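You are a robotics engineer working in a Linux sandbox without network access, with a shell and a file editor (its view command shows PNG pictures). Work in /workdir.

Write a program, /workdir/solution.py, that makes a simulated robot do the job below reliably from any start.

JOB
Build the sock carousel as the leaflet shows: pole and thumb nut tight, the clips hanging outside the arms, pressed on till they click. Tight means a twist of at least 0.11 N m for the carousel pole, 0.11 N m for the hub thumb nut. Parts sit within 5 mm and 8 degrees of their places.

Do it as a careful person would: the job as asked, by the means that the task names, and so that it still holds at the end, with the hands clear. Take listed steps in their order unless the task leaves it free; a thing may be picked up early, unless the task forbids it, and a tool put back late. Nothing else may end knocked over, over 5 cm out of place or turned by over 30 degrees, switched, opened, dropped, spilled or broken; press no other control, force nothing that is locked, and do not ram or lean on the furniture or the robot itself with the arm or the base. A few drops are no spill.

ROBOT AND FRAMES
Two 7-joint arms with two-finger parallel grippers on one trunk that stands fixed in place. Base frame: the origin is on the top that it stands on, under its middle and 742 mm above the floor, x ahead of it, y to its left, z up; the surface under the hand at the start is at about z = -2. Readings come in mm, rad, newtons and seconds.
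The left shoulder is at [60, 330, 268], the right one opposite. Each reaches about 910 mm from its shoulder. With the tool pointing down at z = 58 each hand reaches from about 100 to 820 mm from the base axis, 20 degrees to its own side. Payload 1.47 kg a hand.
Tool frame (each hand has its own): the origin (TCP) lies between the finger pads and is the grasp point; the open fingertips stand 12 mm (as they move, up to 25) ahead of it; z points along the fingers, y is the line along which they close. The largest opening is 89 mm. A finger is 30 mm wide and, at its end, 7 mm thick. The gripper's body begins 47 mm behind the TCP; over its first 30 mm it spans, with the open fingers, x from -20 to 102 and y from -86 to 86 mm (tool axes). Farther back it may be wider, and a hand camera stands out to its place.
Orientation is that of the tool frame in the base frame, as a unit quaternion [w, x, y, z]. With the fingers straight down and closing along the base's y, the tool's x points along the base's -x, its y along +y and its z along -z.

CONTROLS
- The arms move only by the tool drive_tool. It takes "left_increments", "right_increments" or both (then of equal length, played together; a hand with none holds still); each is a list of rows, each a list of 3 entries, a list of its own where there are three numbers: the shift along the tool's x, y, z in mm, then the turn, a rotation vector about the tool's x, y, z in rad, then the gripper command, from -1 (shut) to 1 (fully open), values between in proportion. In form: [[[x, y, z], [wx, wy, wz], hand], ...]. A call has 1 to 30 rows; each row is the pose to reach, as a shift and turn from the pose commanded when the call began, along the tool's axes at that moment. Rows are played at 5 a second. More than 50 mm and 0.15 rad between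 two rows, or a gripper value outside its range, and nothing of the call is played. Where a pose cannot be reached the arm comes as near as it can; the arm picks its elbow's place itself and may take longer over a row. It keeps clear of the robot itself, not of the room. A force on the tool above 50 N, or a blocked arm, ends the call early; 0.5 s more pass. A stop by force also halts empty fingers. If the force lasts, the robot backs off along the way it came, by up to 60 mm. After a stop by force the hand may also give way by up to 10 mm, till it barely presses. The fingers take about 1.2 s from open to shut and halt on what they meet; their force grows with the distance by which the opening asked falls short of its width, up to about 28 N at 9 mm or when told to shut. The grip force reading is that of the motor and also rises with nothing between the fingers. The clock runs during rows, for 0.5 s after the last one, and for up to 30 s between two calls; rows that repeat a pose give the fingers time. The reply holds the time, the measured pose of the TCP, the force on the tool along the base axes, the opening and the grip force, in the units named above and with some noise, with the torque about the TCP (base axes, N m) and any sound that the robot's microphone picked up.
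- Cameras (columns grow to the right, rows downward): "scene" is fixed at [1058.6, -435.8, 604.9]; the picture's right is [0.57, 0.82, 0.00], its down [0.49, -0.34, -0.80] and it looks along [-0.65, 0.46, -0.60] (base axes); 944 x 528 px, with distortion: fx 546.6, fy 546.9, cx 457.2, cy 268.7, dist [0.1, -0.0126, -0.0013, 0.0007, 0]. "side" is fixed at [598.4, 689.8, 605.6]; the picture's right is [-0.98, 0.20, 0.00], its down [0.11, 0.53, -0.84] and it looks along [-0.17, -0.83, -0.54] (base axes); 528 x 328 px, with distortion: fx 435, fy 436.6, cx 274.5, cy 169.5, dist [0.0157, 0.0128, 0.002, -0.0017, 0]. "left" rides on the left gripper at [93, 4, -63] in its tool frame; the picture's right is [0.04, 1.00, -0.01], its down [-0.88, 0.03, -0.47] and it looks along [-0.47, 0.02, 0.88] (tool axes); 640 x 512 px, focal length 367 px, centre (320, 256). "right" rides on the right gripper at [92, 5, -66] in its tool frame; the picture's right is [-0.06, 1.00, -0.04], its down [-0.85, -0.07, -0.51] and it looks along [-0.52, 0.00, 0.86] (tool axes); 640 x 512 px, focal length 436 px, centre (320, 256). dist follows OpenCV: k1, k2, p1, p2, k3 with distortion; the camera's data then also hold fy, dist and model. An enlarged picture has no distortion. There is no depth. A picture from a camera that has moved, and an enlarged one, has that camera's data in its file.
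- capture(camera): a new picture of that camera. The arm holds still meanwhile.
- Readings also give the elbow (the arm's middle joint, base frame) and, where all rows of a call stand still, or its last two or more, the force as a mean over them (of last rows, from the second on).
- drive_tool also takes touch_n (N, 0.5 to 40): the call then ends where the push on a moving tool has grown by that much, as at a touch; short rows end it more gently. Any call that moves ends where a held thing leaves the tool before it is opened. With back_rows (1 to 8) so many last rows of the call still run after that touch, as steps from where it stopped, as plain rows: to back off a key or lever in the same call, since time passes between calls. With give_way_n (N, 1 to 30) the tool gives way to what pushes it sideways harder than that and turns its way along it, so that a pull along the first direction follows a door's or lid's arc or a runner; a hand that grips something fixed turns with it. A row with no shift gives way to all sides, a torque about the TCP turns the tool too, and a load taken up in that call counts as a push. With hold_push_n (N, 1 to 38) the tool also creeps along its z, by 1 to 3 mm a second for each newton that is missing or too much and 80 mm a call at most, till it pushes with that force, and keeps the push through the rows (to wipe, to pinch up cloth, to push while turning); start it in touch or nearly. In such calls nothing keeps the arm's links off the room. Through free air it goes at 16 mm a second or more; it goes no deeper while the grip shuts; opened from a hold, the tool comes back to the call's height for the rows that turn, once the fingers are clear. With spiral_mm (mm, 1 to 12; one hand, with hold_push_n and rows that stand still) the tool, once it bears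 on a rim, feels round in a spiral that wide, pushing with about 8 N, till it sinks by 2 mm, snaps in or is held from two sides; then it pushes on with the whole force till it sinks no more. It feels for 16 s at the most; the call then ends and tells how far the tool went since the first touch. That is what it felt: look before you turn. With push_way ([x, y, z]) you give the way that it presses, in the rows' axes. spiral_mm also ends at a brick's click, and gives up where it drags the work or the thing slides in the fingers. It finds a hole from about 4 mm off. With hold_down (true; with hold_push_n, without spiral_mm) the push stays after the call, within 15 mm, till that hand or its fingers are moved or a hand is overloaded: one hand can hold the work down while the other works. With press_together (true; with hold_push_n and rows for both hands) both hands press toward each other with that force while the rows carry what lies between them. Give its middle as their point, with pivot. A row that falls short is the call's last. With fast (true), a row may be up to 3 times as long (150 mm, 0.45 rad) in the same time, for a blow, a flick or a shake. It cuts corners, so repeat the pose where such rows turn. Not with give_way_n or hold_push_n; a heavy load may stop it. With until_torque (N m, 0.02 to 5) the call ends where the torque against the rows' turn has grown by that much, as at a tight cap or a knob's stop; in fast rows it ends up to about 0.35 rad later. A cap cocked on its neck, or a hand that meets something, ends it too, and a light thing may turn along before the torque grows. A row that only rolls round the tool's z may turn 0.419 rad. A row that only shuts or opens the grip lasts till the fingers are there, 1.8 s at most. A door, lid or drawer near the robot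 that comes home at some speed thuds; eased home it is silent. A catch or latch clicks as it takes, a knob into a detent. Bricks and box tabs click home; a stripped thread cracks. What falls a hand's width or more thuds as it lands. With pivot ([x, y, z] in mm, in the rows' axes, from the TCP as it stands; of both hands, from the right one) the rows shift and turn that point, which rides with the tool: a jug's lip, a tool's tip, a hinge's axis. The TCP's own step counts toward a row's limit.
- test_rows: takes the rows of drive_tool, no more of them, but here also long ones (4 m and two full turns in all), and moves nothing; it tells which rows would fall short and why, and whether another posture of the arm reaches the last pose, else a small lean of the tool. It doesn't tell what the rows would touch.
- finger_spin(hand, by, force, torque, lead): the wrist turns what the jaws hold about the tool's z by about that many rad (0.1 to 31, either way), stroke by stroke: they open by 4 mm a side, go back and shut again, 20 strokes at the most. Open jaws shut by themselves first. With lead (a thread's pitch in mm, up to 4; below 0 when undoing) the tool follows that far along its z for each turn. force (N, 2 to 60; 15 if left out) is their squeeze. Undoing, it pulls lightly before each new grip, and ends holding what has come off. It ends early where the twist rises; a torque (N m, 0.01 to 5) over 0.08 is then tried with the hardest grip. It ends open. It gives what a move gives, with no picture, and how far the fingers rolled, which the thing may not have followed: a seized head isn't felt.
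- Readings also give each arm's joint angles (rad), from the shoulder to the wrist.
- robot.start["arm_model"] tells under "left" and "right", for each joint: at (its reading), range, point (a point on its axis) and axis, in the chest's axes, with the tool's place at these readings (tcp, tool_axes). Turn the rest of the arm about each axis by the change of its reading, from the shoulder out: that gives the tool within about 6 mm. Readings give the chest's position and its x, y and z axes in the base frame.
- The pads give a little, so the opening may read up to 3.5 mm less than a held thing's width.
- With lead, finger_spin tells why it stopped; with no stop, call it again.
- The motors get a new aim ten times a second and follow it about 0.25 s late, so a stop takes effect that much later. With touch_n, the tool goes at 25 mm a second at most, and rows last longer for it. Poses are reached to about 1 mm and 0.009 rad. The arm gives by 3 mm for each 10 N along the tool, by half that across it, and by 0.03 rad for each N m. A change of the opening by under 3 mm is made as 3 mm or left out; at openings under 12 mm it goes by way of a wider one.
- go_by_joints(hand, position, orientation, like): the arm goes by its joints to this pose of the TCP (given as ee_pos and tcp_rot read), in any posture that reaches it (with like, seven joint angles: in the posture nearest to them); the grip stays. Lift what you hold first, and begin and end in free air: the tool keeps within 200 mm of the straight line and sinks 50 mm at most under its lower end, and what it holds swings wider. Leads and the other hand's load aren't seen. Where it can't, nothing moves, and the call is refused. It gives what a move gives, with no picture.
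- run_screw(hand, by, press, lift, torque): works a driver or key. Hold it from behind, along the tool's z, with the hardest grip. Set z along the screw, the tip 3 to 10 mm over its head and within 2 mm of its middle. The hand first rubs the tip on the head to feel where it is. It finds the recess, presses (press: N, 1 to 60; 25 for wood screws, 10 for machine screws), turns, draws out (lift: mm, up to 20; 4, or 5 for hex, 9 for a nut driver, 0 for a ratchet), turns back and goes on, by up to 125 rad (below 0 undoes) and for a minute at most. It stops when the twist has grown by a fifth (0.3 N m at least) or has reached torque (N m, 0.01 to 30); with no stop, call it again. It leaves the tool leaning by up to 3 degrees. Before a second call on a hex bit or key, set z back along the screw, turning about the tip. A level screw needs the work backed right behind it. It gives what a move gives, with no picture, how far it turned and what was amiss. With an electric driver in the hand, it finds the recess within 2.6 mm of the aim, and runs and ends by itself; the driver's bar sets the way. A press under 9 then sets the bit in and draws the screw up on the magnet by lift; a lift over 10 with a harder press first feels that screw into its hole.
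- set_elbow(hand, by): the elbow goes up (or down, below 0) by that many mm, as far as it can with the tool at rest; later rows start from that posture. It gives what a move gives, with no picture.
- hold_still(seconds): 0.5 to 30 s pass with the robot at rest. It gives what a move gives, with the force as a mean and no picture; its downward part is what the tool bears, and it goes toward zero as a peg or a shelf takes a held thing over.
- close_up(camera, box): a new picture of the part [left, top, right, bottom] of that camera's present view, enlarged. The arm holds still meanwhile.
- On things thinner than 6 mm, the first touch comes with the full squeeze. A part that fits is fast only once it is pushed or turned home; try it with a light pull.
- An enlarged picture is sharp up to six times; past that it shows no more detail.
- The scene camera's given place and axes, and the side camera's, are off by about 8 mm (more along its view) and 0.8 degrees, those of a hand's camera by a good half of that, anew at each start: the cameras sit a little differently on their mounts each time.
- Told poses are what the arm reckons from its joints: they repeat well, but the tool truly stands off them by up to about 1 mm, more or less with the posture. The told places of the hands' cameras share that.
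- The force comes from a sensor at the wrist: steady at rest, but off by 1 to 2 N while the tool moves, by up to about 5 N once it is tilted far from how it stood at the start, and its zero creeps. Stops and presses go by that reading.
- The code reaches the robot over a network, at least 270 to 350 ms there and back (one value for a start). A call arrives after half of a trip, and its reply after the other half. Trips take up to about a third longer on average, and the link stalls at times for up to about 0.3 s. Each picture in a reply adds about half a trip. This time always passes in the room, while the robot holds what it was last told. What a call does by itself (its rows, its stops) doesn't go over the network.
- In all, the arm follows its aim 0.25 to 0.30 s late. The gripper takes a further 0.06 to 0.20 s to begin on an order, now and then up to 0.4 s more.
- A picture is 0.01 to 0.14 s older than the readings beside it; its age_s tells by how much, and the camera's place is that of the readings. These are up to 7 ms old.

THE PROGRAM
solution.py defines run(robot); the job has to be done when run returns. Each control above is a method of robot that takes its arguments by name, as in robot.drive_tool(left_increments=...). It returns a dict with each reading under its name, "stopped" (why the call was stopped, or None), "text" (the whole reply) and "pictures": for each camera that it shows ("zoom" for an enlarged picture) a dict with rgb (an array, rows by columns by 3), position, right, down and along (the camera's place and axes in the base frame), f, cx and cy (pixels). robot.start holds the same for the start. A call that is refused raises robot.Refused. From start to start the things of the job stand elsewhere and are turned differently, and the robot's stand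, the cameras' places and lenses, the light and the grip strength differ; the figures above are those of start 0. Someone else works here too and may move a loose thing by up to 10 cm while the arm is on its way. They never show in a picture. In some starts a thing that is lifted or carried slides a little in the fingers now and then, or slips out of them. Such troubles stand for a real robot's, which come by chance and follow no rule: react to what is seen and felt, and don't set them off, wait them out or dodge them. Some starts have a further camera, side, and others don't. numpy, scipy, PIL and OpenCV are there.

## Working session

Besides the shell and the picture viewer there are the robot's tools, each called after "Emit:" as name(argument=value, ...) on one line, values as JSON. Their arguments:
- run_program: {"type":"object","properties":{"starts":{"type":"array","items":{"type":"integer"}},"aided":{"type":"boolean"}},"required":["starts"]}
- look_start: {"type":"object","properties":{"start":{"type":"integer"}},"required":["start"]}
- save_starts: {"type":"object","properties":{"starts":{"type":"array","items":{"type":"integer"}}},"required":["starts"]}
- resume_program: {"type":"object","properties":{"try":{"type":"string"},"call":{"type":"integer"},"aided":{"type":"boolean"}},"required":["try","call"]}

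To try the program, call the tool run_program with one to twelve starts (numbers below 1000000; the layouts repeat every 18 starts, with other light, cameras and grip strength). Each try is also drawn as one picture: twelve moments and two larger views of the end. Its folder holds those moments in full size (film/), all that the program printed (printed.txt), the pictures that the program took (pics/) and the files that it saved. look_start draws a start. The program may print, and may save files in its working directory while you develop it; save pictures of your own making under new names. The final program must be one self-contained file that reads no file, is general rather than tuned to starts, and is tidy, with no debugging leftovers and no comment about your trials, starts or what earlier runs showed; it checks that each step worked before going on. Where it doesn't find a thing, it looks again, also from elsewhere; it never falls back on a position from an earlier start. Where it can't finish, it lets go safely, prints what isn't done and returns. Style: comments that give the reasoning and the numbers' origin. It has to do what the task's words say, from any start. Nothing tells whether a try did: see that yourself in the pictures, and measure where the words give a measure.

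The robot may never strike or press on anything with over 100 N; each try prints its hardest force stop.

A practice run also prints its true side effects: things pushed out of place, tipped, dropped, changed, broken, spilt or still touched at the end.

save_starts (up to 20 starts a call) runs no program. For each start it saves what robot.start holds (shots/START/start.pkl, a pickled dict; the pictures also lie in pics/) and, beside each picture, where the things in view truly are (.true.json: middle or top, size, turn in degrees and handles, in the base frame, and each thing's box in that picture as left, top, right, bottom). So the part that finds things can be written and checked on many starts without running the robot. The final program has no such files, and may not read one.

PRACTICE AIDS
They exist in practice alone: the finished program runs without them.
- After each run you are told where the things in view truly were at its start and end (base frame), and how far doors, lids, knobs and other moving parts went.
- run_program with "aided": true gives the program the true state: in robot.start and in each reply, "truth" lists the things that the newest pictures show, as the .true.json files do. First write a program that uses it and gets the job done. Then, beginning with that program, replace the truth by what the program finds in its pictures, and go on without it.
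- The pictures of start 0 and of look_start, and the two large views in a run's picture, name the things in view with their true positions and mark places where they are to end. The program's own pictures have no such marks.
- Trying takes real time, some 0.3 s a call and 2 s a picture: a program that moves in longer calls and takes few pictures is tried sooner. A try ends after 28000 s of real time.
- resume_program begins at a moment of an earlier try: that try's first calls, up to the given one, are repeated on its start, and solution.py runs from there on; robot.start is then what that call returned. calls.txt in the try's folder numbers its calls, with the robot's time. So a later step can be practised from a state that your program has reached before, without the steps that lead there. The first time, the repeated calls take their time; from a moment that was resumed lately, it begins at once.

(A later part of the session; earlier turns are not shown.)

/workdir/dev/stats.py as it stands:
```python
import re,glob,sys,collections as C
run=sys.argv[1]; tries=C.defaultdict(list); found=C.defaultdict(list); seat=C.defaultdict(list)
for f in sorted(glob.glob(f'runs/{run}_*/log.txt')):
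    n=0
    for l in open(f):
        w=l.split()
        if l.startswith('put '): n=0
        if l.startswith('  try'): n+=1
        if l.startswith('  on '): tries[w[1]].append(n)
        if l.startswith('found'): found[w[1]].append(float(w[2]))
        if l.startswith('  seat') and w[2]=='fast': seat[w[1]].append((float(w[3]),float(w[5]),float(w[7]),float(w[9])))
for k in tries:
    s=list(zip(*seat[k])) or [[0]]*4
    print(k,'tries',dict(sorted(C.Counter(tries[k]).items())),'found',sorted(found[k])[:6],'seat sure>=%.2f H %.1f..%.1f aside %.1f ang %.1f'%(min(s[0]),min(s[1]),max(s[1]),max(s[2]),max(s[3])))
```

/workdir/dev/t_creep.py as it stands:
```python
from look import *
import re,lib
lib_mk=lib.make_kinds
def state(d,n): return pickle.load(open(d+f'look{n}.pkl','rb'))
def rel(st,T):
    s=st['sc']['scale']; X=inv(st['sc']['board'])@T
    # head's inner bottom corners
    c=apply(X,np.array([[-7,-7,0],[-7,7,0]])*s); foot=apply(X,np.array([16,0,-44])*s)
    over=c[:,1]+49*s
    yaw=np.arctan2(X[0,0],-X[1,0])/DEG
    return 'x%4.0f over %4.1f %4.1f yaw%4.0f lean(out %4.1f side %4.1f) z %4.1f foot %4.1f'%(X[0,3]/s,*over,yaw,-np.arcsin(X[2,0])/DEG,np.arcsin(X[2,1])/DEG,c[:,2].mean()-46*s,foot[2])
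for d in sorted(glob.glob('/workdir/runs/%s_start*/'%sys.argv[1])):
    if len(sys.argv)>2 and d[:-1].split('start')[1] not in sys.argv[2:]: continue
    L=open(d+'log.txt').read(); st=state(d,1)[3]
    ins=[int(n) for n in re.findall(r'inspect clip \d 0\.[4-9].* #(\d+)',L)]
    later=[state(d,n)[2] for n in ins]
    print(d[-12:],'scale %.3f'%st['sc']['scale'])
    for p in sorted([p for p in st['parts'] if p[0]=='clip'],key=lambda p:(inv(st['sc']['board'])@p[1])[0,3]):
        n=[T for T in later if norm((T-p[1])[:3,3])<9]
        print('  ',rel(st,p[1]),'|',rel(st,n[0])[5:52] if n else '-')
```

Emit:
run_program(starts=[91,92,93,87,88,89,98,99,103,95,100,104], aided=true)

```text
start 91: the program ran to its end; ended at 2452 s after 1240 calls; force stops 0; side effects: none; picture: runs/031_start91/film.png
truly, at the start (base frame, mm): arm hub middle [362.0, -226.0, 14.0], turned -77.0 degrees; hub cover middle [356.0, -327.0, 10.0], turned 125.0 degrees; carousel arm middle [210.0, -386.0, 8.0], turned 26.0 degrees; carousel arm middle [433.0, -395.0, 0.0], turned 8.0 degrees; carousel arm middle [168.0, -305.0, 10.0], turned 111.0 degrees; carousel arm middle [258.0, -242.0, 23.0], turned 174.0 degrees; carousel arm middle [250.0, -202.0, 23.0], turned -176.0 degrees; carousel arm middle [249.0, -174.0, 23.0], turned 179.0 degrees; carousel pole middle [703.0, -170.0, 20.0], turned 91.0 degrees; hub thumb nut middle [403.0, -123.0, 3.0], turned 165.0 degrees; sock clip middle [614.0, -321.0, 33.0], turned -89.0 degrees; sock clip middle [650.0, -321.0, 33.0], turned -89.0 degrees; sock clip middle [686.0, -320.0, 33.0], turned -89.0 degrees; sock clip middle [725.0, -332.0, 32.0], turned -109.0 degrees; sock clip middle [766.0, -331.0, 32.0],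 turned -101.0 degrees; sock clip middle [795.0, -318.0, 33.0], turned -87.0 degrees
truly, at the end (base frame, mm): arm hub middle [489.0, -278.0, 201.0], turned 127.0 degrees; hub cover middle [490.0, -278.0, 225.0], turned -53.0 degrees; carousel arm middle [451.0, -231.0, 212.0], turned 130.0 degrees; carousel arm middle [465.0, -333.0, 211.0], turned -114.0 degrees; carousel arm middle [549.0, -270.0, 212.0], turned 8.0 degrees; carousel arm middle [429.0, -286.0, 212.0], turned -172.0 degrees; carousel arm middle [512.0, -222.0, 212.0], turned 69.0 degrees; carousel arm middle [527.0, -326.0, 212.0], turned -52.0 degrees; carousel pole middle [489.0, -278.0, 135.0], turned -164.0 degrees; hub thumb nut middle [489.0, -278.0, 238.0], turned -27.0 degrees; sock clip middle [445.0, -377.0, 205.0], turned -115.0 degrees; sock clip middle [420.0, -194.0, 205.0], turned 131.0 degrees; sock clip middle [382.0, -292.0, 205.0], turned -172.0 degrees; sock clip middle [556.0, -364.0, 205.0], turned -53.0 degrees; sock clip middle [597.0, -263.0, 205.0], turned 8.0 degrees; sock clip middle [529.0, -177.0, 205.0], turned 70.0 degrees
the fingers did not get the arm.
there is no way to take the arm.
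the fingers did not get the arm.
the clip slipped out of the fingers.
The carousel is built.

start 92: the program ran to its end; ended at 1961 s after 1053 calls; force stops 0; side effects: none; picture: runs/031_start92/film.png
truly, at the start (base frame, mm): arm hub middle [406.0, -392.0, 19.0], turned -126.0 degrees; hub cover middle [408.0, -255.0, 15.0], turned -14.0 degrees; carousel arm middle [357.0, -412.0, 15.0], turned 87.0 degrees; carousel arm middle [418.0, -196.0, 8.0], turned 178.0 degrees; carousel arm middle [281.0, -128.0, 8.0], turned -103.0 degrees; carousel arm middle [305.0, -294.0, 15.0], turned -97.0 degrees; carousel arm middle [299.0, -260.0, 29.0], turned -175.0 degrees; carousel arm middle [297.0, -228.0, 29.0], turned -3.0 degrees; carousel pole middle [762.0, -264.0, 26.0], turned 87.0 degrees; hub thumb nut middle [717.0, -332.0, 17.0], turned 152.0 degrees; sock clip middle [645.0, -411.0, 39.0], turned -90.0 degrees; sock clip middle [697.0, -412.0, 39.0], turned -93.0 degrees; sock clip middle [732.0, -423.0, 38.0], turned -84.0 degrees; sock clip middle [770.0, -416.0, 39.0], turned -93.0 degrees; sock clip middle [807.0, -418.0, 39.0], turned -93.0 degrees; sock clip middle [844.0, -420.0, 39.0], turned -93.0 degrees
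truly, at the end (base frame, mm): arm hub middle [538.0, -358.0, 209.0], turned 22.0 degrees; hub cover middle [537.0, -358.0, 234.0], turned -1.0 degrees; carousel arm middle [489.0, -320.0, 220.0], turned 143.0 degrees; carousel arm middle [586.0, -396.0, 220.0], turned -39.0 degrees; carousel arm middle [529.0, -419.0, 220.0], turned -99.0 degrees; carousel arm middle [481.0, -381.0, 220.0], turned -158.0 degrees; carousel arm middle [594.0, -334.0, 220.0], turned 23.0 degrees; carousel arm middle [546.0, -297.0, 220.0], turned 82.0 degrees; carousel pole middle [537.0, -358.0, 143.0], turned -128.0 degrees; hub thumb nut middle [537.0, -358.0, 247.0], turned -100.0 degrees; sock clip middle [553.0, -248.0, 213.0], turned 82.0 degrees; sock clip middle [521.0, -467.0, 213.0], turned -101.0 degrees; sock clip middle [435.0, -399.0, 213.0], turned -159.0 degrees; sock clip middle [623.0, -427.0, 213.0], turned -40.0 degrees; sock clip middle [450.0, -291.0, 214.0], turned 143.0 degrees; sock clip middle [640.0, -316.0, 213.0], turned 22.0 degrees
The carousel is built.

start 93: the program ran to its end; ended at 2377 s after 1205 calls; force stops 0; side effects: none; picture: runs/031_start93/film.png
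truly, at the start (base frame, mm): arm hub middle [394.0, -343.0, 11.0], turned 173.0 degrees; hub cover middle [412.0, -255.0, 7.0], turned 64.0 degrees; carousel arm middle [150.0, -277.0, -1.0], turned -85.0 degrees; carousel arm middle [256.0, -349.0, 19.0], turned -109.0 degrees; carousel arm middle [403.0, -403.0, 7.0], turned -179.0 degrees; carousel arm middle [269.0, -276.0, 21.0], turned 3.0 degrees; carousel arm middle [266.0, -236.0, 21.0], turned -177.0 degrees; carousel arm middle [265.0, -205.0, 21.0], turned -176.0 degrees; carousel pole middle [740.0, -179.0, 18.0], turned 93.0 degrees; hub thumb nut middle [587.0, -150.0, 9.0], turned -91.0 degrees; sock clip middle [641.0, -348.0, 31.0], turned -74.0 degrees; sock clip middle [671.0, -348.0, 31.0], turned -89.0 degrees; sock clip middle [730.0, -351.0, 30.0], turned -78.0 degrees; sock clip middle [767.0, -333.0, 32.0], turned -87.0 degrees; sock clip middle [803.0, -345.0, 31.0], turned -80.0 degrees; sock clip middle [833.0, -329.0, 32.0], turned -86.0 degrees
truly, at the end (base frame, mm): arm hub middle [523.0, -301.0, 206.0], turned -153.0 degrees; hub cover middle [523.0, -300.0, 231.0], turned 137.0 degrees; carousel arm middle [467.0, -329.0, 217.0], turned -153.0 degrees; carousel arm middle [525.0, -237.0, 217.0], turned 89.0 degrees; carousel arm middle [576.0, -335.0, 217.0], turned -33.0 degrees; carousel arm middle [470.0, -267.0, 217.0], turned 148.0 degrees; carousel arm middle [580.0, -272.0, 217.0], turned 26.0 degrees; carousel arm middle [519.0, -363.0, 217.0], turned -95.0 degrees; carousel pole middle [523.0, -300.0, 138.0], turned -68.0 degrees; hub thumb nut middle [523.0, -300.0, 245.0], turned 157.0 degrees; sock clip middle [422.0, -351.0, 210.0], turned -154.0 degrees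; sock clip middle [526.0, -187.0, 210.0], turned 88.0 degrees; sock clip middle [618.0, -362.0, 210.0], turned -34.0 degrees; sock clip middle [428.0, -240.0, 210.0], turned 148.0 degrees; sock clip middle [624.0, -250.0, 210.0], turned 26.0 degrees; sock clip middle [835.0, -373.0, 16.0], turned 98.0 degrees
the fingers did not get the arm.
the fingers did not get the arm.
there is no way to take the clip.
there is no way to take the clip.
there is no way to take the clip.
there is no way to take the clip.
there is no way to take the clip.
there is no way to take the clip.
there is no way to take the clip.
there is no way to take the clip.
there is no way to take the clip.
there is no way to take the clip.
Not finished: there is no way to take the clip. Not fitted: 1 x clip

start 87: the program ran to its end; ended at 2342 s after 1384 calls; force stops 0; side effects: none; picture: runs/031_start87/film.png
truly, at the start (base frame, mm): arm hub middle [389.0, -232.0, 14.0], turned 123.0 degrees; hub cover middle [391.0, -95.0, 10.0], turned -10.0 degrees; carousel arm middle [263.0, -231.0, 23.0], turned -161.0 degrees; carousel arm middle [292.0, -67.0, 10.0], turned 14.0 degrees; carousel arm middle [172.0, -73.0, 3.0], turned -171.0 degrees; carousel arm middle [276.0, -195.0, 24.0], turned -165.0 degrees; carousel arm middle [267.0, -141.0, 24.0], turned -173.0 degrees; carousel arm middle [252.0, -100.0, 24.0], turned 12.0 degrees; carousel pole middle [720.0, -4.0, 21.0], turned 103.0 degrees; hub thumb nut middle [699.0, 44.0, 3.0], turned -54.0 degrees; sock clip middle [661.0, -177.0, 34.0], turned -77.0 degrees; sock clip middle [699.0, -186.0, 33.0], turned -86.0 degrees; sock clip middle [734.0, -171.0, 33.0], turned -84.0 degrees; sock clip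 middle [772.0, -152.0, 34.0], turned -77.0 degrees; sock clip middle [805.0, -153.0, 33.0], turned -75.0 degrees; sock clip middle [840.0, -155.0, 32.0], turned -91.0 degrees
truly, at the end (base frame, mm): arm hub middle [525.0, -160.0, 209.0], turned -14.0 degrees; hub cover middle [525.0, -160.0, 234.0], turned 41.0 degrees; carousel arm middle [464.0, -145.0, 220.0], turned 167.0 degrees; carousel arm middle [481.0, -204.0, 220.0], turned -135.0 degrees; carousel arm middle [586.0, -174.0, 220.0], turned -14.0 degrees; carousel arm middle [569.0, -114.0, 220.0], turned 46.0 degrees; carousel arm middle [547.0, -219.0, 220.0], turned -69.0 degrees; carousel arm middle [508.0, -99.0, 220.0], turned 106.0 degrees; carousel pole middle [525.0, -160.0, 141.0], turned 88.0 degrees; hub thumb nut middle [525.0, -160.0, 248.0], turned -145.0 degrees; sock clip middle [565.0, -266.0, 213.0], turned -70.0 degrees; sock clip middle [494.0, -51.0, 213.0], turned 108.0 degrees; sock clip middle [446.0, -240.0, 213.0], turned -136.0 degrees; sock clip middle [635.0, -186.0, 213.0], turned -14.0 degrees; sock clip middle [415.0, -133.0, 213.0], turned 166.0 degrees; sock clip middle [604.0, -78.0, 213.0], turned 46.0 degrees
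the fingers missed the clip.
the clip is not on its seat.
The carousel is built.

start 88: the program ran to its end; ended at 1956 s after 1107 calls; force stops 0; side effects: none; picture: runs/031_start88/film.png
truly, at the start (base frame, mm): arm hub middle [395.0, -293.0, 15.0], turned -82.0 degrees; hub cover middle [391.0, -178.0, 12.0], turned 99.0 degrees; carousel arm middle [320.0, -380.0, 12.0], turned -178.0 degrees; carousel arm middle [136.0, -153.0, 1.0], turned -80.0 degrees; carousel arm middle [234.0, -87.0, 5.0], turned 84.0 degrees; carousel arm middle [285.0, -241.0, 24.0], turned -174.0 degrees; carousel arm middle [289.0, -210.0, 24.0], turned 178.0 degrees; carousel arm middle [302.0, -171.0, 24.0], turned -7.0 degrees; carousel pole middle [728.0, -128.0, 22.0], turned 96.0 degrees; hub thumb nut middle [504.0, -132.0, 13.0], turned -76.0 degrees; sock clip middle [654.0, -284.0, 35.0], turned -84.0 degrees; sock clip middle [683.0, -293.0, 34.0], turned -94.0 degrees; sock clip middle [725.0, -276.0, 35.0], turned -84.0 degrees; sock clip middle [758.0, -283.0, 34.0], turned -88.0 degrees; sock clip middle [796.0, -269.0, 35.0], turned -84.0 degrees; sock clip middle [831.0, -265.0, 35.0], turned -84.0 degrees
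truly, at the end (base frame, mm): arm hub middle [528.0, -253.0, 200.0], turned 177.0 degrees; hub cover middle [528.0, -253.0, 224.0], turned -145.0 degrees; carousel arm middle [468.0, -249.0, 210.0], turned 177.0 degrees; carousel arm middle [587.0, -255.0, 210.0], turned -3.0 degrees; carousel arm middle [501.0, -199.0, 210.0], turned 116.0 degrees; carousel arm middle [555.0, -306.0, 210.0], turned -63.0 degrees; carousel arm middle [560.0, -203.0, 210.0], turned 57.0 degrees; carousel arm middle [494.0, -302.0, 210.0], turned -125.0 degrees; carousel pole middle [528.0, -253.0, 135.0], turned -8.0 degrees; hub thumb nut middle [528.0, -253.0, 237.0], turned 53.0 degrees; sock clip middle [480.0, -157.0, 204.0], turned 119.0 degrees; sock clip middle [576.0, -348.0, 204.0], turned -64.0 degrees; sock clip middle [466.0, -340.0, 204.0], turned -127.0 degrees; sock clip middle [635.0, -257.0, 204.0], turned -3.0 degrees; sock clip middle [421.0, -246.0, 204.0], turned 177.0 degrees; sock clip middle [586.0, -163.0, 204.0], turned 58.0 degrees
The carousel is built.

start 89: the program ran to its end; ended at 1926 s after 1049 calls; force stops 0; side effects: none; picture: runs/031_start89/film.png
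truly, at the start (base frame, mm): arm hub middle [379.0, -344.0, 19.0], turned -86.0 degrees; hub cover middle [375.0, -227.0, 15.0], turned 137.0 degrees; carousel arm middle [312.0, -423.0, 15.0], turned -3.0 degrees; carousel arm middle [187.0, -147.0, 12.0], turned -137.0 degrees; carousel arm middle [261.0, -319.0, 28.0], turned 0.0 degrees; carousel arm middle [271.0, -274.0, 28.0], turned 178.0 degrees; carousel arm middle [261.0, -239.0, 28.0], turned -180.0 degrees; carousel arm middle [261.0, -199.0, 28.0], turned -180.0 degrees; carousel pole middle [740.0, -209.0, 26.0], turned 90.0 degrees; hub thumb nut middle [703.0, -316.0, 16.0], turned -38.0 degrees; sock clip middle [644.0, -366.0, 39.0], turned -90.0 degrees; sock clip middle [686.0, -379.0, 38.0], turned -81.0 degrees; sock clip middle [720.0, -365.0, 39.0], turned -90.0 degrees; sock clip middle [756.0, -374.0, 38.0], turned -78.0 degrees; sock clip middle [793.0, -374.0, 38.0], turned -86.0 degrees; sock clip middle [834.0, -365.0, 39.0], turned -90.0 degrees
truly, at the end (base frame, mm): arm hub middle [515.0, -319.0, 214.0], turned 41.0 degrees; hub cover middle [515.0, -319.0, 240.0], turned 137.0 degrees; carousel arm middle [468.0, -362.0, 225.0], turned -138.0 degrees; carousel arm middle [563.0, -278.0, 225.0], turned 41.0 degrees; carousel arm middle [456.0, -299.0, 226.0], turned 162.0 degrees; carousel arm middle [504.0, -257.0, 225.0], turned 101.0 degrees; carousel arm middle [575.0, -341.0, 225.0], turned -20.0 degrees; carousel arm middle [527.0, -382.0, 225.0], turned -80.0 degrees; carousel pole middle [515.0, -319.0, 146.0], turned 20.0 degrees; hub thumb nut middle [515.0, -319.0, 253.0], turned 16.0 degrees; sock clip middle [535.0, -431.0, 218.0], turned -81.0 degrees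; sock clip middle [494.0, -208.0, 218.0], turned 103.0 degrees; sock clip middle [431.0, -395.0, 219.0], turned -140.0 degrees; sock clip middle [408.0, -283.0, 219.0], turned 162.0 degrees; sock clip middle [622.0, -358.0, 219.0], turned -20.0 degrees; sock clip middle [601.0, -244.0, 218.0], turned 42.0 degrees
The carousel is built.

start 98: the program ran to its end; ended at 2228 s after 1235 calls; force stops 0; side effects: none; picture: runs/031_start98/film.png
truly, at the start (base frame, mm): arm hub middle [358.0, -399.0, 18.0], turned 94.0 degrees; hub cover middle [378.0, -267.0, 14.0], turned -109.0 degrees; carousel arm middle [281.0, -375.0, 27.0], turned -156.0 degrees; carousel arm middle [212.0, -137.0, 4.0], turned 103.0 degrees; carousel arm middle [226.0, -318.0, 26.0], turned 158.0 degrees; carousel arm middle [259.0, -289.0, 27.0], turned 176.0 degrees; carousel arm middle [253.0, -261.0, 27.0], turned 175.0 degrees; carousel arm middle [252.0, -217.0, 27.0], turned 176.0 degrees; carousel pole middle [701.0, -259.0, 25.0], turned 86.0 degrees; hub thumb nut middle [848.0, -428.0, 5.0], turned 164.0 degrees; sock clip middle [598.0, -413.0, 36.0], turned -91.0 degrees; sock clip middle [636.0, -402.0, 37.0], turned -94.0 degrees; sock clip middle [685.0, -407.0, 37.0], turned -91.0 degrees; sock clip middle [716.0, -418.0, 36.0], turned -89.0 degrees; sock clip middle [743.0, -410.0, 37.0], turned -94.0 degrees; sock clip middle [770.0, -420.0, 36.0], turned -94.0 degrees
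truly, at the end (base frame, mm): arm hub middle [483.0, -346.0, 202.0], turned -121.0 degrees; hub cover middle [483.0, -346.0, 226.0], turned 18.0 degrees; carousel arm middle [512.0, -398.0, 212.0], turned -61.0 degrees; carousel arm middle [423.0, -345.0, 212.0], turned 179.0 degrees; carousel arm middle [542.0, -347.0, 212.0], turned -1.0 degrees; carousel arm middle [453.0, -397.0, 212.0], turned -121.0 degrees; carousel arm middle [454.0, -293.0, 212.0], turned 119.0 degrees; carousel arm middle [514.0, -294.0, 212.0], turned 59.0 degrees; carousel pole middle [483.0, -346.0, 138.0], turned -163.0 degrees; hub thumb nut middle [483.0, -346.0, 239.0], turned -168.0 degrees; sock clip middle [534.0, -440.0, 206.0], turned -62.0 degrees; sock clip middle [431.0, -252.0, 206.0], turned 120.0 degrees; sock clip middle [428.0, -438.0, 206.0], turned -122.0 degrees; sock clip middle [590.0, -347.0, 206.0], turned -1.0 degrees; sock clip middle [376.0, -344.0, 206.0], turned 179.0 degrees; sock clip middle [538.0, -254.0, 206.0], turned 59.0 degrees
the cover slipped out of the fingers.
The carousel is built.

start 99: the program ran to its end; ended at 1953 s after 1059 calls; force stops 0; side effects: none; picture: runs/031_start99/film.png
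truly, at the start (base frame, mm): arm hub middle [427.0, -324.0, 16.0], turned 103.0 degrees; hub cover middle [430.0, -178.0, 13.0], turned 158.0 degrees; carousel arm middle [367.0, -368.0, 10.0], turned 170.0 degrees; carousel arm middle [209.0, -318.0, 10.0], turned -32.0 degrees; carousel arm middle [257.0, -70.0, 5.0], turned 74.0 degrees; carousel arm middle [314.0, -231.0, 25.0], turned 1.0 degrees; carousel arm middle [318.0, -188.0, 25.0], turned -171.0 degrees; carousel arm middle [312.0, -155.0, 25.0], turned 2.0 degrees; carousel pole middle [768.0, -156.0, 23.0], turned 91.0 degrees; hub thumb nut middle [761.0, -360.0, 14.0], turned 123.0 degrees; sock clip middle [679.0, -307.0, 36.0], turned -89.0 degrees; sock clip middle [720.0, -315.0, 35.0], turned -98.0 degrees; sock clip middle [751.0, -305.0, 36.0], turned -89.0 degrees; sock clip middle [797.0, -314.0, 35.0], turned -84.0 degrees; sock clip middle [825.0, -320.0, 34.0], turned -79.0 degrees; sock clip middle [859.0, -303.0, 36.0], turned -89.0 degrees
truly, at the end (base frame, mm): arm hub middle [556.0, -264.0, 202.0], turned -32.0 degrees; hub cover middle [556.0, -264.0, 226.0], turned -108.0 degrees; carousel arm middle [606.0, -297.0, 213.0], turned -33.0 degrees; carousel arm middle [609.0, -237.0, 213.0], turned 27.0 degrees; carousel arm middle [557.0, -204.0, 212.0], turned 88.0 degrees; carousel arm middle [505.0, -232.0, 213.0], turned 148.0 degrees; carousel arm middle [551.0, -324.0, 213.0], turned -95.0 degrees; carousel arm middle [503.0, -293.0, 213.0], turned -151.0 degrees; carousel pole middle [556.0, -264.0, 137.0], turned 116.0 degrees; hub thumb nut middle [556.0, -264.0, 239.0], turned -98.0 degrees; sock clip middle [547.0, -372.0, 206.0], turned -96.0 degrees; sock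 clip middle [559.0, -156.0, 206.0], turned 89.0 degrees; sock clip middle [461.0, -316.0, 206.0], turned -152.0 degrees; sock clip middle [646.0, -323.0, 206.0], turned -34.0 degrees; sock clip middle [465.0, -206.0, 206.0], turned 148.0 degrees; sock clip middle [652.0, -215.0, 206.0], turned 27.0 degrees
the cover has been moved.
The carousel is built.

start 103: the program ran to its end; ended at 2567 s after 1300 calls; force stops 0; side effects: none; picture: runs/031_start103/film.png
truly, at the start (base frame, mm): arm hub middle [372.0, -313.0, 15.0], turned -60.0 degrees; hub cover middle [374.0, -157.0, 11.0], turned 83.0 degrees; carousel arm middle [193.0, -238.0, 17.0], turned 177.0 degrees; carousel arm middle [177.0, -313.0, 9.0], turned -62.0 degrees; carousel arm middle [178.0, -140.0, 11.0], turned 104.0 degrees; carousel arm middle [278.0, -215.0, 24.0], turned 169.0 degrees; carousel arm middle [277.0, -179.0, 24.0], turned 171.0 degrees; carousel arm middle [272.0, -142.0, 24.0], turned 173.0 degrees; carousel pole middle [731.0, -146.0, 21.0], turned 90.0 degrees; hub thumb nut middle [905.0, -359.0, 2.0], turned -109.0 degrees; sock clip middle [646.0, -309.0, 34.0], turned -101.0 degrees; sock clip middle [682.0, -307.0, 34.0], turned -97.0 degrees; sock clip middle [722.0, -304.0, 34.0], turned -88.0 degrees; sock clip middle [752.0, -305.0, 34.0], turned -72.0 degrees; sock clip middle [783.0, -314.0, 32.0], turned -90.0 degrees; sock clip middle [835.0, -299.0, 35.0], turned -101.0 degrees
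truly, at the end (base frame, mm): arm hub middle [510.0, -251.0, 204.0], turned 7.0 degrees; hub cover middle [510.0, -250.0, 229.0], turned 160.0 degrees; carousel arm middle [474.0, -201.0, 215.0], turned 126.0 degrees; carousel arm middle [571.0, -244.0, 215.0], turned 6.0 degrees; carousel arm middle [449.0, -258.0, 215.0], turned -173.0 degrees; carousel arm middle [486.0, -307.0, 215.0], turned -113.0 degrees; carousel arm middle [535.0, -195.0, 215.0], turned 66.0 degrees; carousel arm middle [548.0, -299.0, 215.0], turned -51.0 degrees; carousel pole middle [510.0, -251.0, 138.0], turned 28.0 degrees; hub thumb nut middle [510.0, -251.0, 242.0], turned 105.0 degrees; sock clip middle [445.0, -162.0, 208.0], turned 127.0 degrees; sock clip middle [578.0, -338.0, 208.0], turned -54.0 degrees; sock clip middle [466.0, -352.0, 208.0], turned -115.0 degrees; sock clip middle [401.0, -263.0, 208.0], turned -173.0 degrees; sock clip middle [620.0, -239.0, 208.0], turned 6.0 degrees; sock clip middle [555.0, -150.0, 208.0], turned 66.0 degrees
the fingers missed the clip.
the clip is not on its seat.
The carousel is built.

start 95: the program ran to its end; ended at 2466 s after 1313 calls; force stops 1, the hardest at 50 N; side effects: none; picture: runs/031_start95/film.png
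truly, at the start (base frame, mm): arm hub middle [402.0, -331.0, 17.0], turned 1.0 degrees; hub cover middle [393.0, -222.0, 14.0], turned -162.0 degrees; carousel arm middle [276.0, -373.0, 26.0], turned -173.0 degrees; carousel arm middle [200.0, -303.0, 14.0], turned -85.0 degrees; carousel arm middle [147.0, -259.0, 10.0], turned 73.0 degrees; carousel arm middle [279.0, -280.0, 26.0], turned -4.0 degrees; carousel arm middle [282.0, -243.0, 26.0], turned -4.0 degrees; carousel arm middle [280.0, -183.0, 20.0], turned -141.0 degrees; carousel pole middle [731.0, -244.0, 24.0], turned 86.0 degrees; hub thumb nut middle [662.0, -304.0, 15.0], turned 54.0 degrees; sock clip middle [618.0, -392.0, 36.0], turned -112.0 degrees; sock clip middle [657.0, -401.0, 35.0], turned -73.0 degrees; sock clip middle [703.0, -389.0, 36.0], turned -94.0 degrees; sock clip middle [743.0, -405.0, 35.0], turned -80.0 degrees; sock clip middle [774.0, -394.0, 36.0], turned -94.0 degrees; sock clip middle [809.0, -396.0, 36.0], turned -94.0 degrees
truly, at the end (base frame, mm): arm hub middle [515.0, -333.0, 200.0], turned 164.0 degrees; hub cover middle [514.0, -332.0, 224.0], turned 29.0 degrees; carousel arm middle [571.0, -350.0, 211.0], turned -17.0 degrees; carousel arm middle [501.0, -275.0, 211.0], turned 103.0 degrees; carousel arm middle [458.0, -316.0, 211.0], turned 164.0 degrees; carousel arm middle [529.0, -390.0, 211.0], turned -76.0 degrees; carousel arm middle [559.0, -293.0, 211.0], turned 40.0 degrees; carousel arm middle [473.0, -375.0, 211.0], turned -134.0 degrees; carousel pole middle [514.0, -333.0, 136.0], turned -91.0 degrees; hub thumb nut middle [514.0, -333.0, 237.0], turned 10.0 degrees; sock clip middle [540.0, -436.0, 204.0], turned -78.0 degrees;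 sock clip middle [490.0, -229.0, 204.0], turned 105.0 degrees; sock clip middle [440.0, -408.0, 204.0], turned -135.0 degrees; sock clip middle [616.0, -364.0, 204.0], turned -18.0 degrees; sock clip middle [595.0, -263.0, 204.0], turned 41.0 degrees; sock clip middle [412.0, -303.0, 204.0], turned 164.0 degrees
the fingers missed the arm.
the arm is not where it was.
the arm is not where it was.
there is no free way for the arm.
the fingers did not get the arm.
The carousel is built.

start 100: the program ran to its end; ended at 2445 s after 1332 calls; force stops 0; side effects: none; picture: runs/031_start100/film.png
truly, at the start (base frame, mm): arm hub middle [417.0, -365.0, 13.0], turned 68.0 degrees; hub cover middle [300.0, -265.0, 9.0], turned 177.0 degrees; carousel arm middle [190.0, -462.0, 16.0], turned 43.0 degrees; carousel arm middle [264.0, -507.0, 9.0], turned -41.0 degrees; carousel arm middle [342.0, -483.0, 9.0], turned -29.0 degrees; carousel arm middle [268.0, -407.0, 22.0], turned -125.0 degrees; carousel arm middle [242.0, -370.0, 22.0], turned 42.0 degrees; carousel arm middle [198.0, -351.0, 22.0], turned -124.0 degrees; carousel pole middle [479.0, 7.0, 20.0], turned 145.0 degrees; hub thumb nut middle [545.0, -27.0, 11.0], turned -124.0 degrees; sock clip middle [549.0, -155.0, 33.0], turned -35.0 degrees; sock clip middle [575.0, -134.0, 32.0], turned -27.0 degrees; sock clip middle [590.0, -95.0, 33.0], turned -35.0 degrees; sock clip middle [620.0, -65.0, 32.0], turned -19.0 degrees; sock clip middle [644.0, -30.0, 32.0], turned -37.0 degrees; sock clip middle [670.0, -6.0, 32.0], turned -26.0 degrees
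truly, at the end (base frame, mm): arm hub middle [440.0, -230.0, 201.0], turned -154.0 degrees; hub cover middle [440.0, -230.0, 226.0], turned 67.0 degrees; carousel arm middle [436.0, -291.0, 212.0], turned -94.0 degrees; carousel arm middle [385.0, -257.0, 212.0], turned -154.0 degrees; carousel arm middle [494.0, -203.0, 212.0], turned 27.0 degrees; carousel arm middle [490.0, -264.0, 212.0], turned -34.0 degrees; carousel arm middle [389.0, -197.0, 212.0], turned 147.0 degrees; carousel arm middle [446.0, -169.0, 212.0], turned 84.0 degrees; carousel pole middle [440.0, -230.0, 135.0], turned -45.0 degrees; hub thumb nut middle [440.0, -230.0, 239.0], turned 53.0 degrees; sock clip middle [537.0, -181.0, 205.0], turned 26.0 degrees; sock clip middle [341.0, -277.0, 205.0], turned -159.0 degrees; sock clip middle [348.0, -171.0, 205.0], turned 147.0 degrees; sock clip middle [432.0, -339.0, 205.0], turned -95.0 degrees; sock clip middle [451.0, -121.0, 205.0], turned 87.0 degrees; sock clip middle [531.0, -291.0, 205.0], turned -35.0 degrees
the fingers did not get the cover.
the cover is not where it was.
the clip slipped out of the fingers.
The carousel is built.

start 104: the program ran to its end; ended at 2191 s after 1168 calls; force stops 0; side effects: none; picture: runs/031_start104/film.png
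truly, at the start (base frame, mm): arm hub middle [358.0, -320.0, 10.0], turned 164.0 degrees; hub cover middle [379.0, -233.0, 7.0], turned 117.0 degrees; carousel arm middle [199.0, -85.0, -1.0], turned 160.0 degrees; carousel arm middle [428.0, -400.0, 7.0], turned -20.0 degrees; carousel arm middle [267.0, -277.0, 20.0], turned -171.0 degrees; carousel arm middle [237.0, -223.0, 19.0], turned 169.0 degrees; carousel arm middle [264.0, -199.0, 20.0], turned 173.0 degrees; carousel arm middle [251.0, -155.0, 19.0], turned 175.0 degrees; carousel pole middle [730.0, -228.0, 17.0], turned 83.0 degrees; hub thumb nut middle [865.0, -383.0, -3.0], turned 111.0 degrees; sock clip middle [627.0, -371.0, 30.0], turned -109.0 degrees; sock clip middle [665.0, -373.0, 30.0], turned -100.0 degrees; sock clip middle [692.0, -376.0, 30.0], turned -97.0 degrees; sock clip middle [729.0, -381.0, 30.0], turned -97.0 degrees; sock clip middle [765.0, -385.0, 30.0], turned -97.0 degrees; sock clip middle [794.0, -405.0, 28.0], turned -94.0 degrees
truly, at the end (base frame, mm): arm hub middle [500.0, -306.0, 201.0], turned 164.0 degrees; hub cover middle [500.0, -306.0, 226.0], turned -102.0 degrees; carousel arm middle [514.0, -366.0, 212.0], turned -77.0 degrees; carousel arm middle [456.0, -350.0, 212.0], turned -134.0 degrees; carousel arm middle [486.0, -246.0, 212.0], turned 103.0 degrees; carousel arm middle [440.0, -290.0, 212.0], turned 165.0 degrees; carousel arm middle [560.0, -322.0, 212.0], turned -15.0 degrees; carousel arm middle [545.0, -264.0, 212.0], turned 43.0 degrees; carousel pole middle [500.0, -306.0, 134.0], turned 150.0 degrees; hub thumb nut middle [500.0, -306.0, 239.0], turned -79.0 degrees; sock clip middle [474.0, -198.0, 205.0], turned 105.0 degrees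; sock clip middle [524.0, -414.0, 205.0], turned -78.0 degrees; sock clip middle [422.0, -385.0, 205.0], turned -136.0 degrees; sock clip middle [607.0, -335.0, 205.0], turned -16.0 degrees; sock clip middle [393.0, -278.0, 205.0], turned 165.0 degrees; sock clip middle [580.0, -230.0, 205.0], turned 45.0 degrees
the nut has been moved.
the nut is not where it was.
The carousel is built.
```

```bash
cd /workdir; cp -r src dev/src_bak4; python3 dev/stats.py 031 | cut -c1-220 | head -60; grep -h "steadied\|^refine\|^board" runs/031_start*/log.txt | cut -c1-120
```

```text
pole tries {1: 11, 7: 1} found [0.48, 0.57, 0.57, 0.58, 0.64, 0.64] seat sure>=0.78 H -0.5..0.5 aside 0.5 ang 0.2
hub tries {1: 11, 2: 1} found [] seat sure>=0.93 H 0.4..0.8 aside 0.7 ang 0.3
arm tries {1: 68, 2: 4} found [0.5, 0.62, 0.68, 0.69, 0.69, 0.7] seat sure>=0.80 H -0.7..0.5 aside 4.8 ang 4.3
cover tries {1: 10, 2: 2} found [0.9, 0.91, 0.92, 0.92, 0.93, 0.93] seat sure>=0.90 H 0.0..0.8 aside 0.9 ang 0.7
nut tries {1: 12} found [0.86, 0.87, 0.89, 0.9, 0.91, 0.92] seat sure>=0.79 H 0.1..0.8 aside 0.6 ang 1.2
clip tries {1: 66, 2: 2, 3: 1, 4: 2, 20: 1} found [0.59, 0.61, 0.61, 0.63, 0.63, 0.64] seat sure>=0.62 H -1.4..0.9 aside 1.4 ang 5.1
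refine [0.1 -0.1 -0.2] -0.07 -0.02 -0.03 [-0.1 -0.0 -0.1 -0.0 -0.1 0.6 0.0 -0.0 0.3]
board 0.58 0.91 0.69
  steadied False [246.3 -48.9 45.3]
  steadied True [246.0 -51.8 45.1]
  steadied True [290.6 -51.5 44.9]
refine [-0.1 -0.0 0.2] -0.01 0.01 0.04 [-0.1 -0.1 -1.3 -0.0 0.0 -0.0 -0.0 -0.0 0.0]
board 0.60 0.93 1.33
  steadied True [217.7 -51.8 45.2]
  steadied True [329.1 -51.8 45.3]
refine [0.2 -0.3 -0.1] -0.07 -0.04 0.02 [-0.1 0.1 -0.6 -0.0 0.1 0.4 0.0 -0.0 0.2]
board 0.62 0.90 1.02
  steadied True [176.1 -51.4 45.8]
  steadied True [140.0 -53.2 45.7]
refine [-0.5 -0.1 -0.5] -0.05 0.13 0.11 [0.1 -0.3 -0.1 0.2 -0.0 0.2 -0.1 -0.0 0.1]
board 0.58 0.90 0.31
refine [-0.2 -0.1 -0.5] -0.08 0.07 -0.01 [-0.3 -0.3 0.1 -0.1 -0.0 0.9 0.0 -0.0 0.3]
board 0.60 0.93 0.83
refine [-0.3 -0.6 0.1] -0.12 0.09 -0.08 [-0.2 -0.0 -0.3 -0.2 0.1 0.7 0.0 0.1 -0.3]
board 0.60 0.92 1.03
refine [0.0 -0.2 -0.2] -0.06 -0.01 -0.01 [-0.1 -0.1 -0.5 -0.0 -0.1 0.4 -0.0 -0.0 0.1]
board 0.62 0.92 0.88
refine [-0.0 -0.1 -0.2] -0.05 0.02 0.03 [-0.1 0.0 -0.5 -0.2 0.0 0.5 0.0 -0.0 0.3]
board 0.62 0.90 1.00
  steadied True [120.7 -50.5 45.6]
refine [0.6 0.1 -0.1] 0.02 -0.11 -0.02 [-0.1 0.2 -1.1 0.2 0.1 0.0 -0.1 0.0 0.0]
board 0.59 0.91 1.14
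  steadied True [309.8 -51.1 45.4]
  steadied True [120.7 -51.4 45.4]
refine [0.1 -0.3 0.5] -0.06 -0.02 -0.00 [-0.0 0.1 -1.1 -0.0 0.0 -0.0 0.1 -0.0 -0.1]
board 0.53 0.87 1.06
refine [0.4 0.1 0.3] 0.01 -0.08 0.06 [-0.0 0.1 -1.1 0.0 0.0 -0.3 -0.1 -0.0 0.0]
board 0.58 0.92 0.81
  steadied True [220.1 -51.6 45.0]
refine [-0.3 -0.1 0.1] -0.02 0.06 0.15 [0.0 -0.1 -1.0 -0.1 -0.1 -0.0 -0.0 0.1 0.0]
board 0.61 0.89 1.02
```

```bash
cd /workdir && grep -h "  spin" runs/031_start*/log.txt | sed 's/the twist at the wrist rose to the torque asked for/TW/' | awk '{m=0; for(i=7;i<=10;i++){v=$i<0?-$i:$i; if(v>m)m=v}; if(m>0.15) print}' | cut -c1-130; grep -c "  spin" runs/031_start*/log.txt | tr '\n' ' '; timeout 100 ./py dev/t_creep.py 031 93 | cut -c1-130; grep -n "clip" runs/031_start93/log.txt | grep -v "hold\|found" | head -12 | cut -c1-170
```

```text
  spin None [0.4 -0.7 -3.6] dq -0.52 0.02 0.49 -0.00 0.14 -0.00 q7 -1.64 1.69
  spin TW [-0.4 -1.4 -1.4] dq -0.23 0.01 0.22 0.00 0.06 -0.01 q7 -1.65 -0.41
  spin None [0.1 -0.5 -2.9] dq -0.58 0.01 0.52 0.01 0.16 -0.01 q7 -1.76 1.53
  spin None [0.8 -1.1 -3.5] dq -0.60 0.02 0.53 -0.00 0.17 -0.00 q7 -1.76 1.52
  spin TW [0.1 -0.6 -2.4] dq -0.44 0.02 0.40 0.00 0.12 -0.01 q7 -1.77 0.73
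  spin None [0.4 0.4 -3.5] dq -0.24 0.00 0.23 0.00 0.03 -0.01 q7 -1.81 1.60
  spin None [0.8 0.2 -7.0] dq -0.29 0.00 0.28 0.02 0.03 -0.02 q7 -1.81 1.90
  spin TW [0.4 0.5 -9.5] dq -0.29 0.01 0.28 0.02 0.03 -0.03 q7 -1.81 1.03
  spin None [-0.0 0.4 -3.1] dq -0.30 0.00 0.28 0.01 0.05 -0.01 q7 -1.73 1.67
  spin None [0.3 0.7 -6.1] dq -0.36 -0.00 0.34 0.02 0.05 -0.03 q7 -1.73 1.97
  spin TW [-0.1 -0.1 -9.1] dq -0.31 -0.00 0.29 0.04 0.05 -0.04 q7 -1.73 0.98
  spin None [-0.5 -0.3 -3.7] dq -0.23 0.00 0.22 0.01 0.02 -0.00 q7 -1.35 2.07
  spin None [-0.7 -0.5 -7.6] dq -0.26 -0.01 0.25 0.03 0.02 -0.03 q7 -1.35 2.36
  spin TW [-0.4 -0.5 -8.6] dq -0.21 -0.00 0.20 0.03 0.02 -0.03 q7 -1.35 0.47
  spin None [-0.3 0.7 -3.8] dq -0.20 0.01 0.20 0.00 0.01 -0.00 q7 -1.83 1.60
  spin TW [0.5 0.6 -7.4] dq 0.20 -0.01 -0.19 0.04 -0.01 -0.05 q7 -1.59 -0.47
  spin TW [0.2 -0.2 -4.2] dq 0.26 0.00 -0.25 0.02 -0.04 -0.02 q7 -1.51 -0.90
  spin None [1.1 -0.1 -3.1] dq -0.33 0.02 0.31 -0.01 0.05 0.01 q7 -1.79 1.60
  spin None [1.4 0.0 -6.4] dq -0.36 0.03 0.34 -0.01 0.06 0.01 q7 -1.79 1.89
  spin TW [1.4 0.2 -7.1] dq -0.33 0.04 0.31 -0.02 0.05 0.01 q7 -1.79 1.42
  spin TW [-0.0 0.2 -5.9] dq -1.94 -0.86 1.38 -0.07 0.96 0.45 q7 -1.79 -0.58
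runs/031_start100/log.txt:6 runs/031_start103/log.txt:6 runs/031_start104/log.txt:6 runs/031_start87/log.txt:6 runs/031_start88/log.txt:6 runs/031_start89/log.txt:6 runs/031_start91/log.txt:6 runs/031_start92/log.txt:6 runs/031_start93/log.txt:5 runs/031_start95/log.txt:6 runs/031_start98/log.txt:8 runs/031_start99/log.txt:6 031_start93/ scale 0.991
   x 114 over  4.8  8.0 yaw  13 lean(out  6.5 side  1.0) z -0.1 foot -0.4 |  over  4.9  8.0 yaw  13 lean(out  8.2 side -0.5
   x 146 over  5.7  5.1 yaw  -2 lean(out  6.5 side  0.3) z -0.1 foot -0.4 |  over  5.5  5.0 yaw  -2 lean(out  6.4 side  0.3
   x 205 over -1.6  0.3 yaw   8 lean(out  4.0 side  0.4) z -1.0 foot -0.5 |  over -1.6  0.1 yaw   7 lean(out  0.0 side -0.2
   x 244 over 15.8 15.8 yaw   0 lean(out  0.9 side -0.0) z -0.5 foot  1.1 |  over 15.6 15.5 yaw  -0 lean(out  1.7 side  0.3
   x 279 over -0.3  1.2 yaw   6 lean(out  4.8 side  0.1) z -0.6 foot -0.4 |  over -1.2  0.5 yaw   7 lean(out  3.6 side -0.2
   x 310 over 15.5 15.7 yaw   1 lean(out  2.4 side -0.3) z -0.1 foot  0.9 |  over 15.5 15.6 yaw   0 lean(out  1.7 side  0.1
25:inspect clip 3 0.85 moved 0.31 0.02 [832.5 -329.6 31.8] up 1.00 #3 c76 E[-0.5 -0.6 -0.2] 2/2 yaw173
26:seize clip right cost 1.73 grasp [7.9 -6.2 29.4] [0.0 0.3 -1.0] [-0.0 1.0 0.3] w 29.7 tool z [0.3 0.0 -1.0]
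29:inspect clip 3 0.85 moved 1.93 0.01 [832.6 -339.0 30.8] up 0.99 #4 c93 E[-0.4 -0.  -0.2] 6/6 yaw173
31:inspect clip 3 0.79 moved 0.70 0.04 [640.2 -347.9 31.1] up 0.99 #5 c99 E[-0.8  0.1  0.1] 8/8 yaw173
32:seize clip right cost 1.38 grasp [7.9 -0.0 27.2] [0.0 0.0 -1.0] [-0.0 1.0 0.0] w 29.7 tool z [-0.0 0.1 -1.0]
35:inspect clip 3 0.76 moved 3.11 0.01 [645.5 -350.5 30.9] up 0.99 #6 c116 E[-0.5 -0.5 -0.1] 6/6 yaw173
543:inspect clip 3 0.48 moved 49.3 1.40 [834.5 -361.3 14.7] up 0.07 #76 c866 E[-0.5 11.7 -1.3] 86/90 yaw-153
544:Setback: there is no way to take the clip. c866
552:inspect clip 3 0.80 moved 0.82 0.02 [803.3 -346.6 30.5] up 1.00 #77 c878 E[0.3 0.4 0.5] 4/3 yaw-153
553:seize clip right cost 1.57 grasp [7.9 -6.5 30.9] [0.0 0.3 -1.0] [-0.0 1.0 0.3] w 29.7 tool z [0.2 0.1 -1.0]
558:put clip 0.37 tool z [-0.1 0.2 -1.0] q [0.0 0.4 0.0 1.4 0.2 1.4 -2.0]
578:  on clip H -2.52 [-0.1 0.4 15.0] snap
```

```bash
cd /workdir && grep -l "dq -1.94" runs/031_*/log.txt; grep -h -B8 -A8 "dq -1.94" runs/031_*/log.txt | cut -c1-170; cat dev/at.py; ./py dev/at.py 93 833 -350 25 60 100 950
```

```text
runs/031_start98/log.txt
  refit [-0.2 -0.1 0.2] [-0.3 0.4 0.1] (0.63 0.62 0.57)
  seat nut set 0.89 H 6.37 aside 0.45 angle 0.68 #82 c842 E[-1.   0.2  0.3] 1/0 yaw-118
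  spin None [1.1 -0.1 -3.1] dq -0.33 0.02 0.31 -0.01 0.05 0.01 q7 -1.79 1.60
  spin None [1.4 0.0 -6.4] dq -0.36 0.03 0.34 -0.01 0.06 0.01 q7 -1.79 1.89
  spin the twist at the wrist rose to the torque asked for [1.4 0.2 -7.1] dq -0.33 0.04 0.31 -0.02 0.05 0.01 q7 -1.79 1.42
    . 3.00 [0.0 0.0 0.2] [0.0 0.0]
    . 2.60 [-0.5 -0.9 8.7] [0.0 0.4]
    twist -0.04 -0.04 -0.03 -0.03 -0.03 -0.03 -0.03 -0.03 -0.03 -0.03 -0.03 -0.03 -0.03 -0.03 -0.03 -0.03 -0.03 -0.03 [-0.4 -0.9 8.3]
  spin the twist at the wrist rose to the torque asked for [-0.0 0.2 -5.9] dq -1.94 -0.86 1.38 -0.07 0.96 0.45 q7 -1.79 -0.58
  turn 0.00 6.14
  refit [0.2 -0.1 -0.5] [-0.1 0.7 -0.7] (0.50 0.59 0.61)
  seat nut set 0.84 H 0.20 aside 0.73 angle 0.74 #83 c885 E[-0.5 -0.  -0.4] 1/0 yaw-119
  spin the twist at the wrist rose to the torque asked for [1.2 -1.0 -0.1] dq -0.01 0.00 0.01 -0.01 0.00 0.00 q7 -1.79 -1.74
    . 3.00 [0.3 0.0 0.3] [0.0 0.0]
    . 3.00 [-1.7 -0.3 5.2] [0.3 0.0]
    . 3.00 [-4.0 0.0 8.9] [0.4 0.0]
    twist 0.14 0.15 0.19 0.17 0.18 0.22 0.24 [0.0 -0.2 5.7]
# at.py START x y z radius [first last] : crops of every picture that shows the point
import sys,cv2,numpy as np,glob,json
d=sorted(glob.glob('/workdir/runs/*_start%s'%sys.argv[1]))[-1]
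p=np.array(list(map(float,sys.argv[2:5]))); r=float(sys.argv[5]); a,b=(int(sys.argv[6]),int(sys.argv[7])) if len(sys.argv)>7 else (0,99999)
ims=[]
for f in sorted(glob.glob(d+'/pics/*.json'),key=lambda f:int(f.split('/')[-1].split('_')[0])):
    n=int(f.split('/')[-1].split('_')[0])
    if not a<=n<=b or 'true' in f: continue
    j=json.load(open(f)); v=p-np.array(j['position']); z=v@j['along']
    if z<30: continue
    u=j['cx']+j['f']*(v@j['right'])/z; w=j['cy']+j['f']*(v@j['down'])/z; R=j['f']*r/z
    im=cv2.imread(f[:-4]+'png')
    if not(0<u<im.shape[1] and 0<w<im.shape[0]): continue
    s=125/R; o=cv2.warpAffine(im,np.array([[s,0,125-s*u],[0,s,125-s*w]]),(250,250),flags=cv2.INTER_CUBIC)
    cv2.putText(o,f.split('/')[-1][:-5],(4,16),0,0.5,(0,0,255),1); ims.append(o)
print(len(ims))
if len(ims)>24: ims=[ims[int(i)] for i in np.linspace(0,len(ims)-1,24)]
while len(ims)%6: ims.append(np.zeros_like(ims[0]))
cv2.imwrite('/workdir/dev/m1.png',np.vstack([np.hstack(ims[i:i+6]) for i in range(0,len(ims),6)]))
34
```

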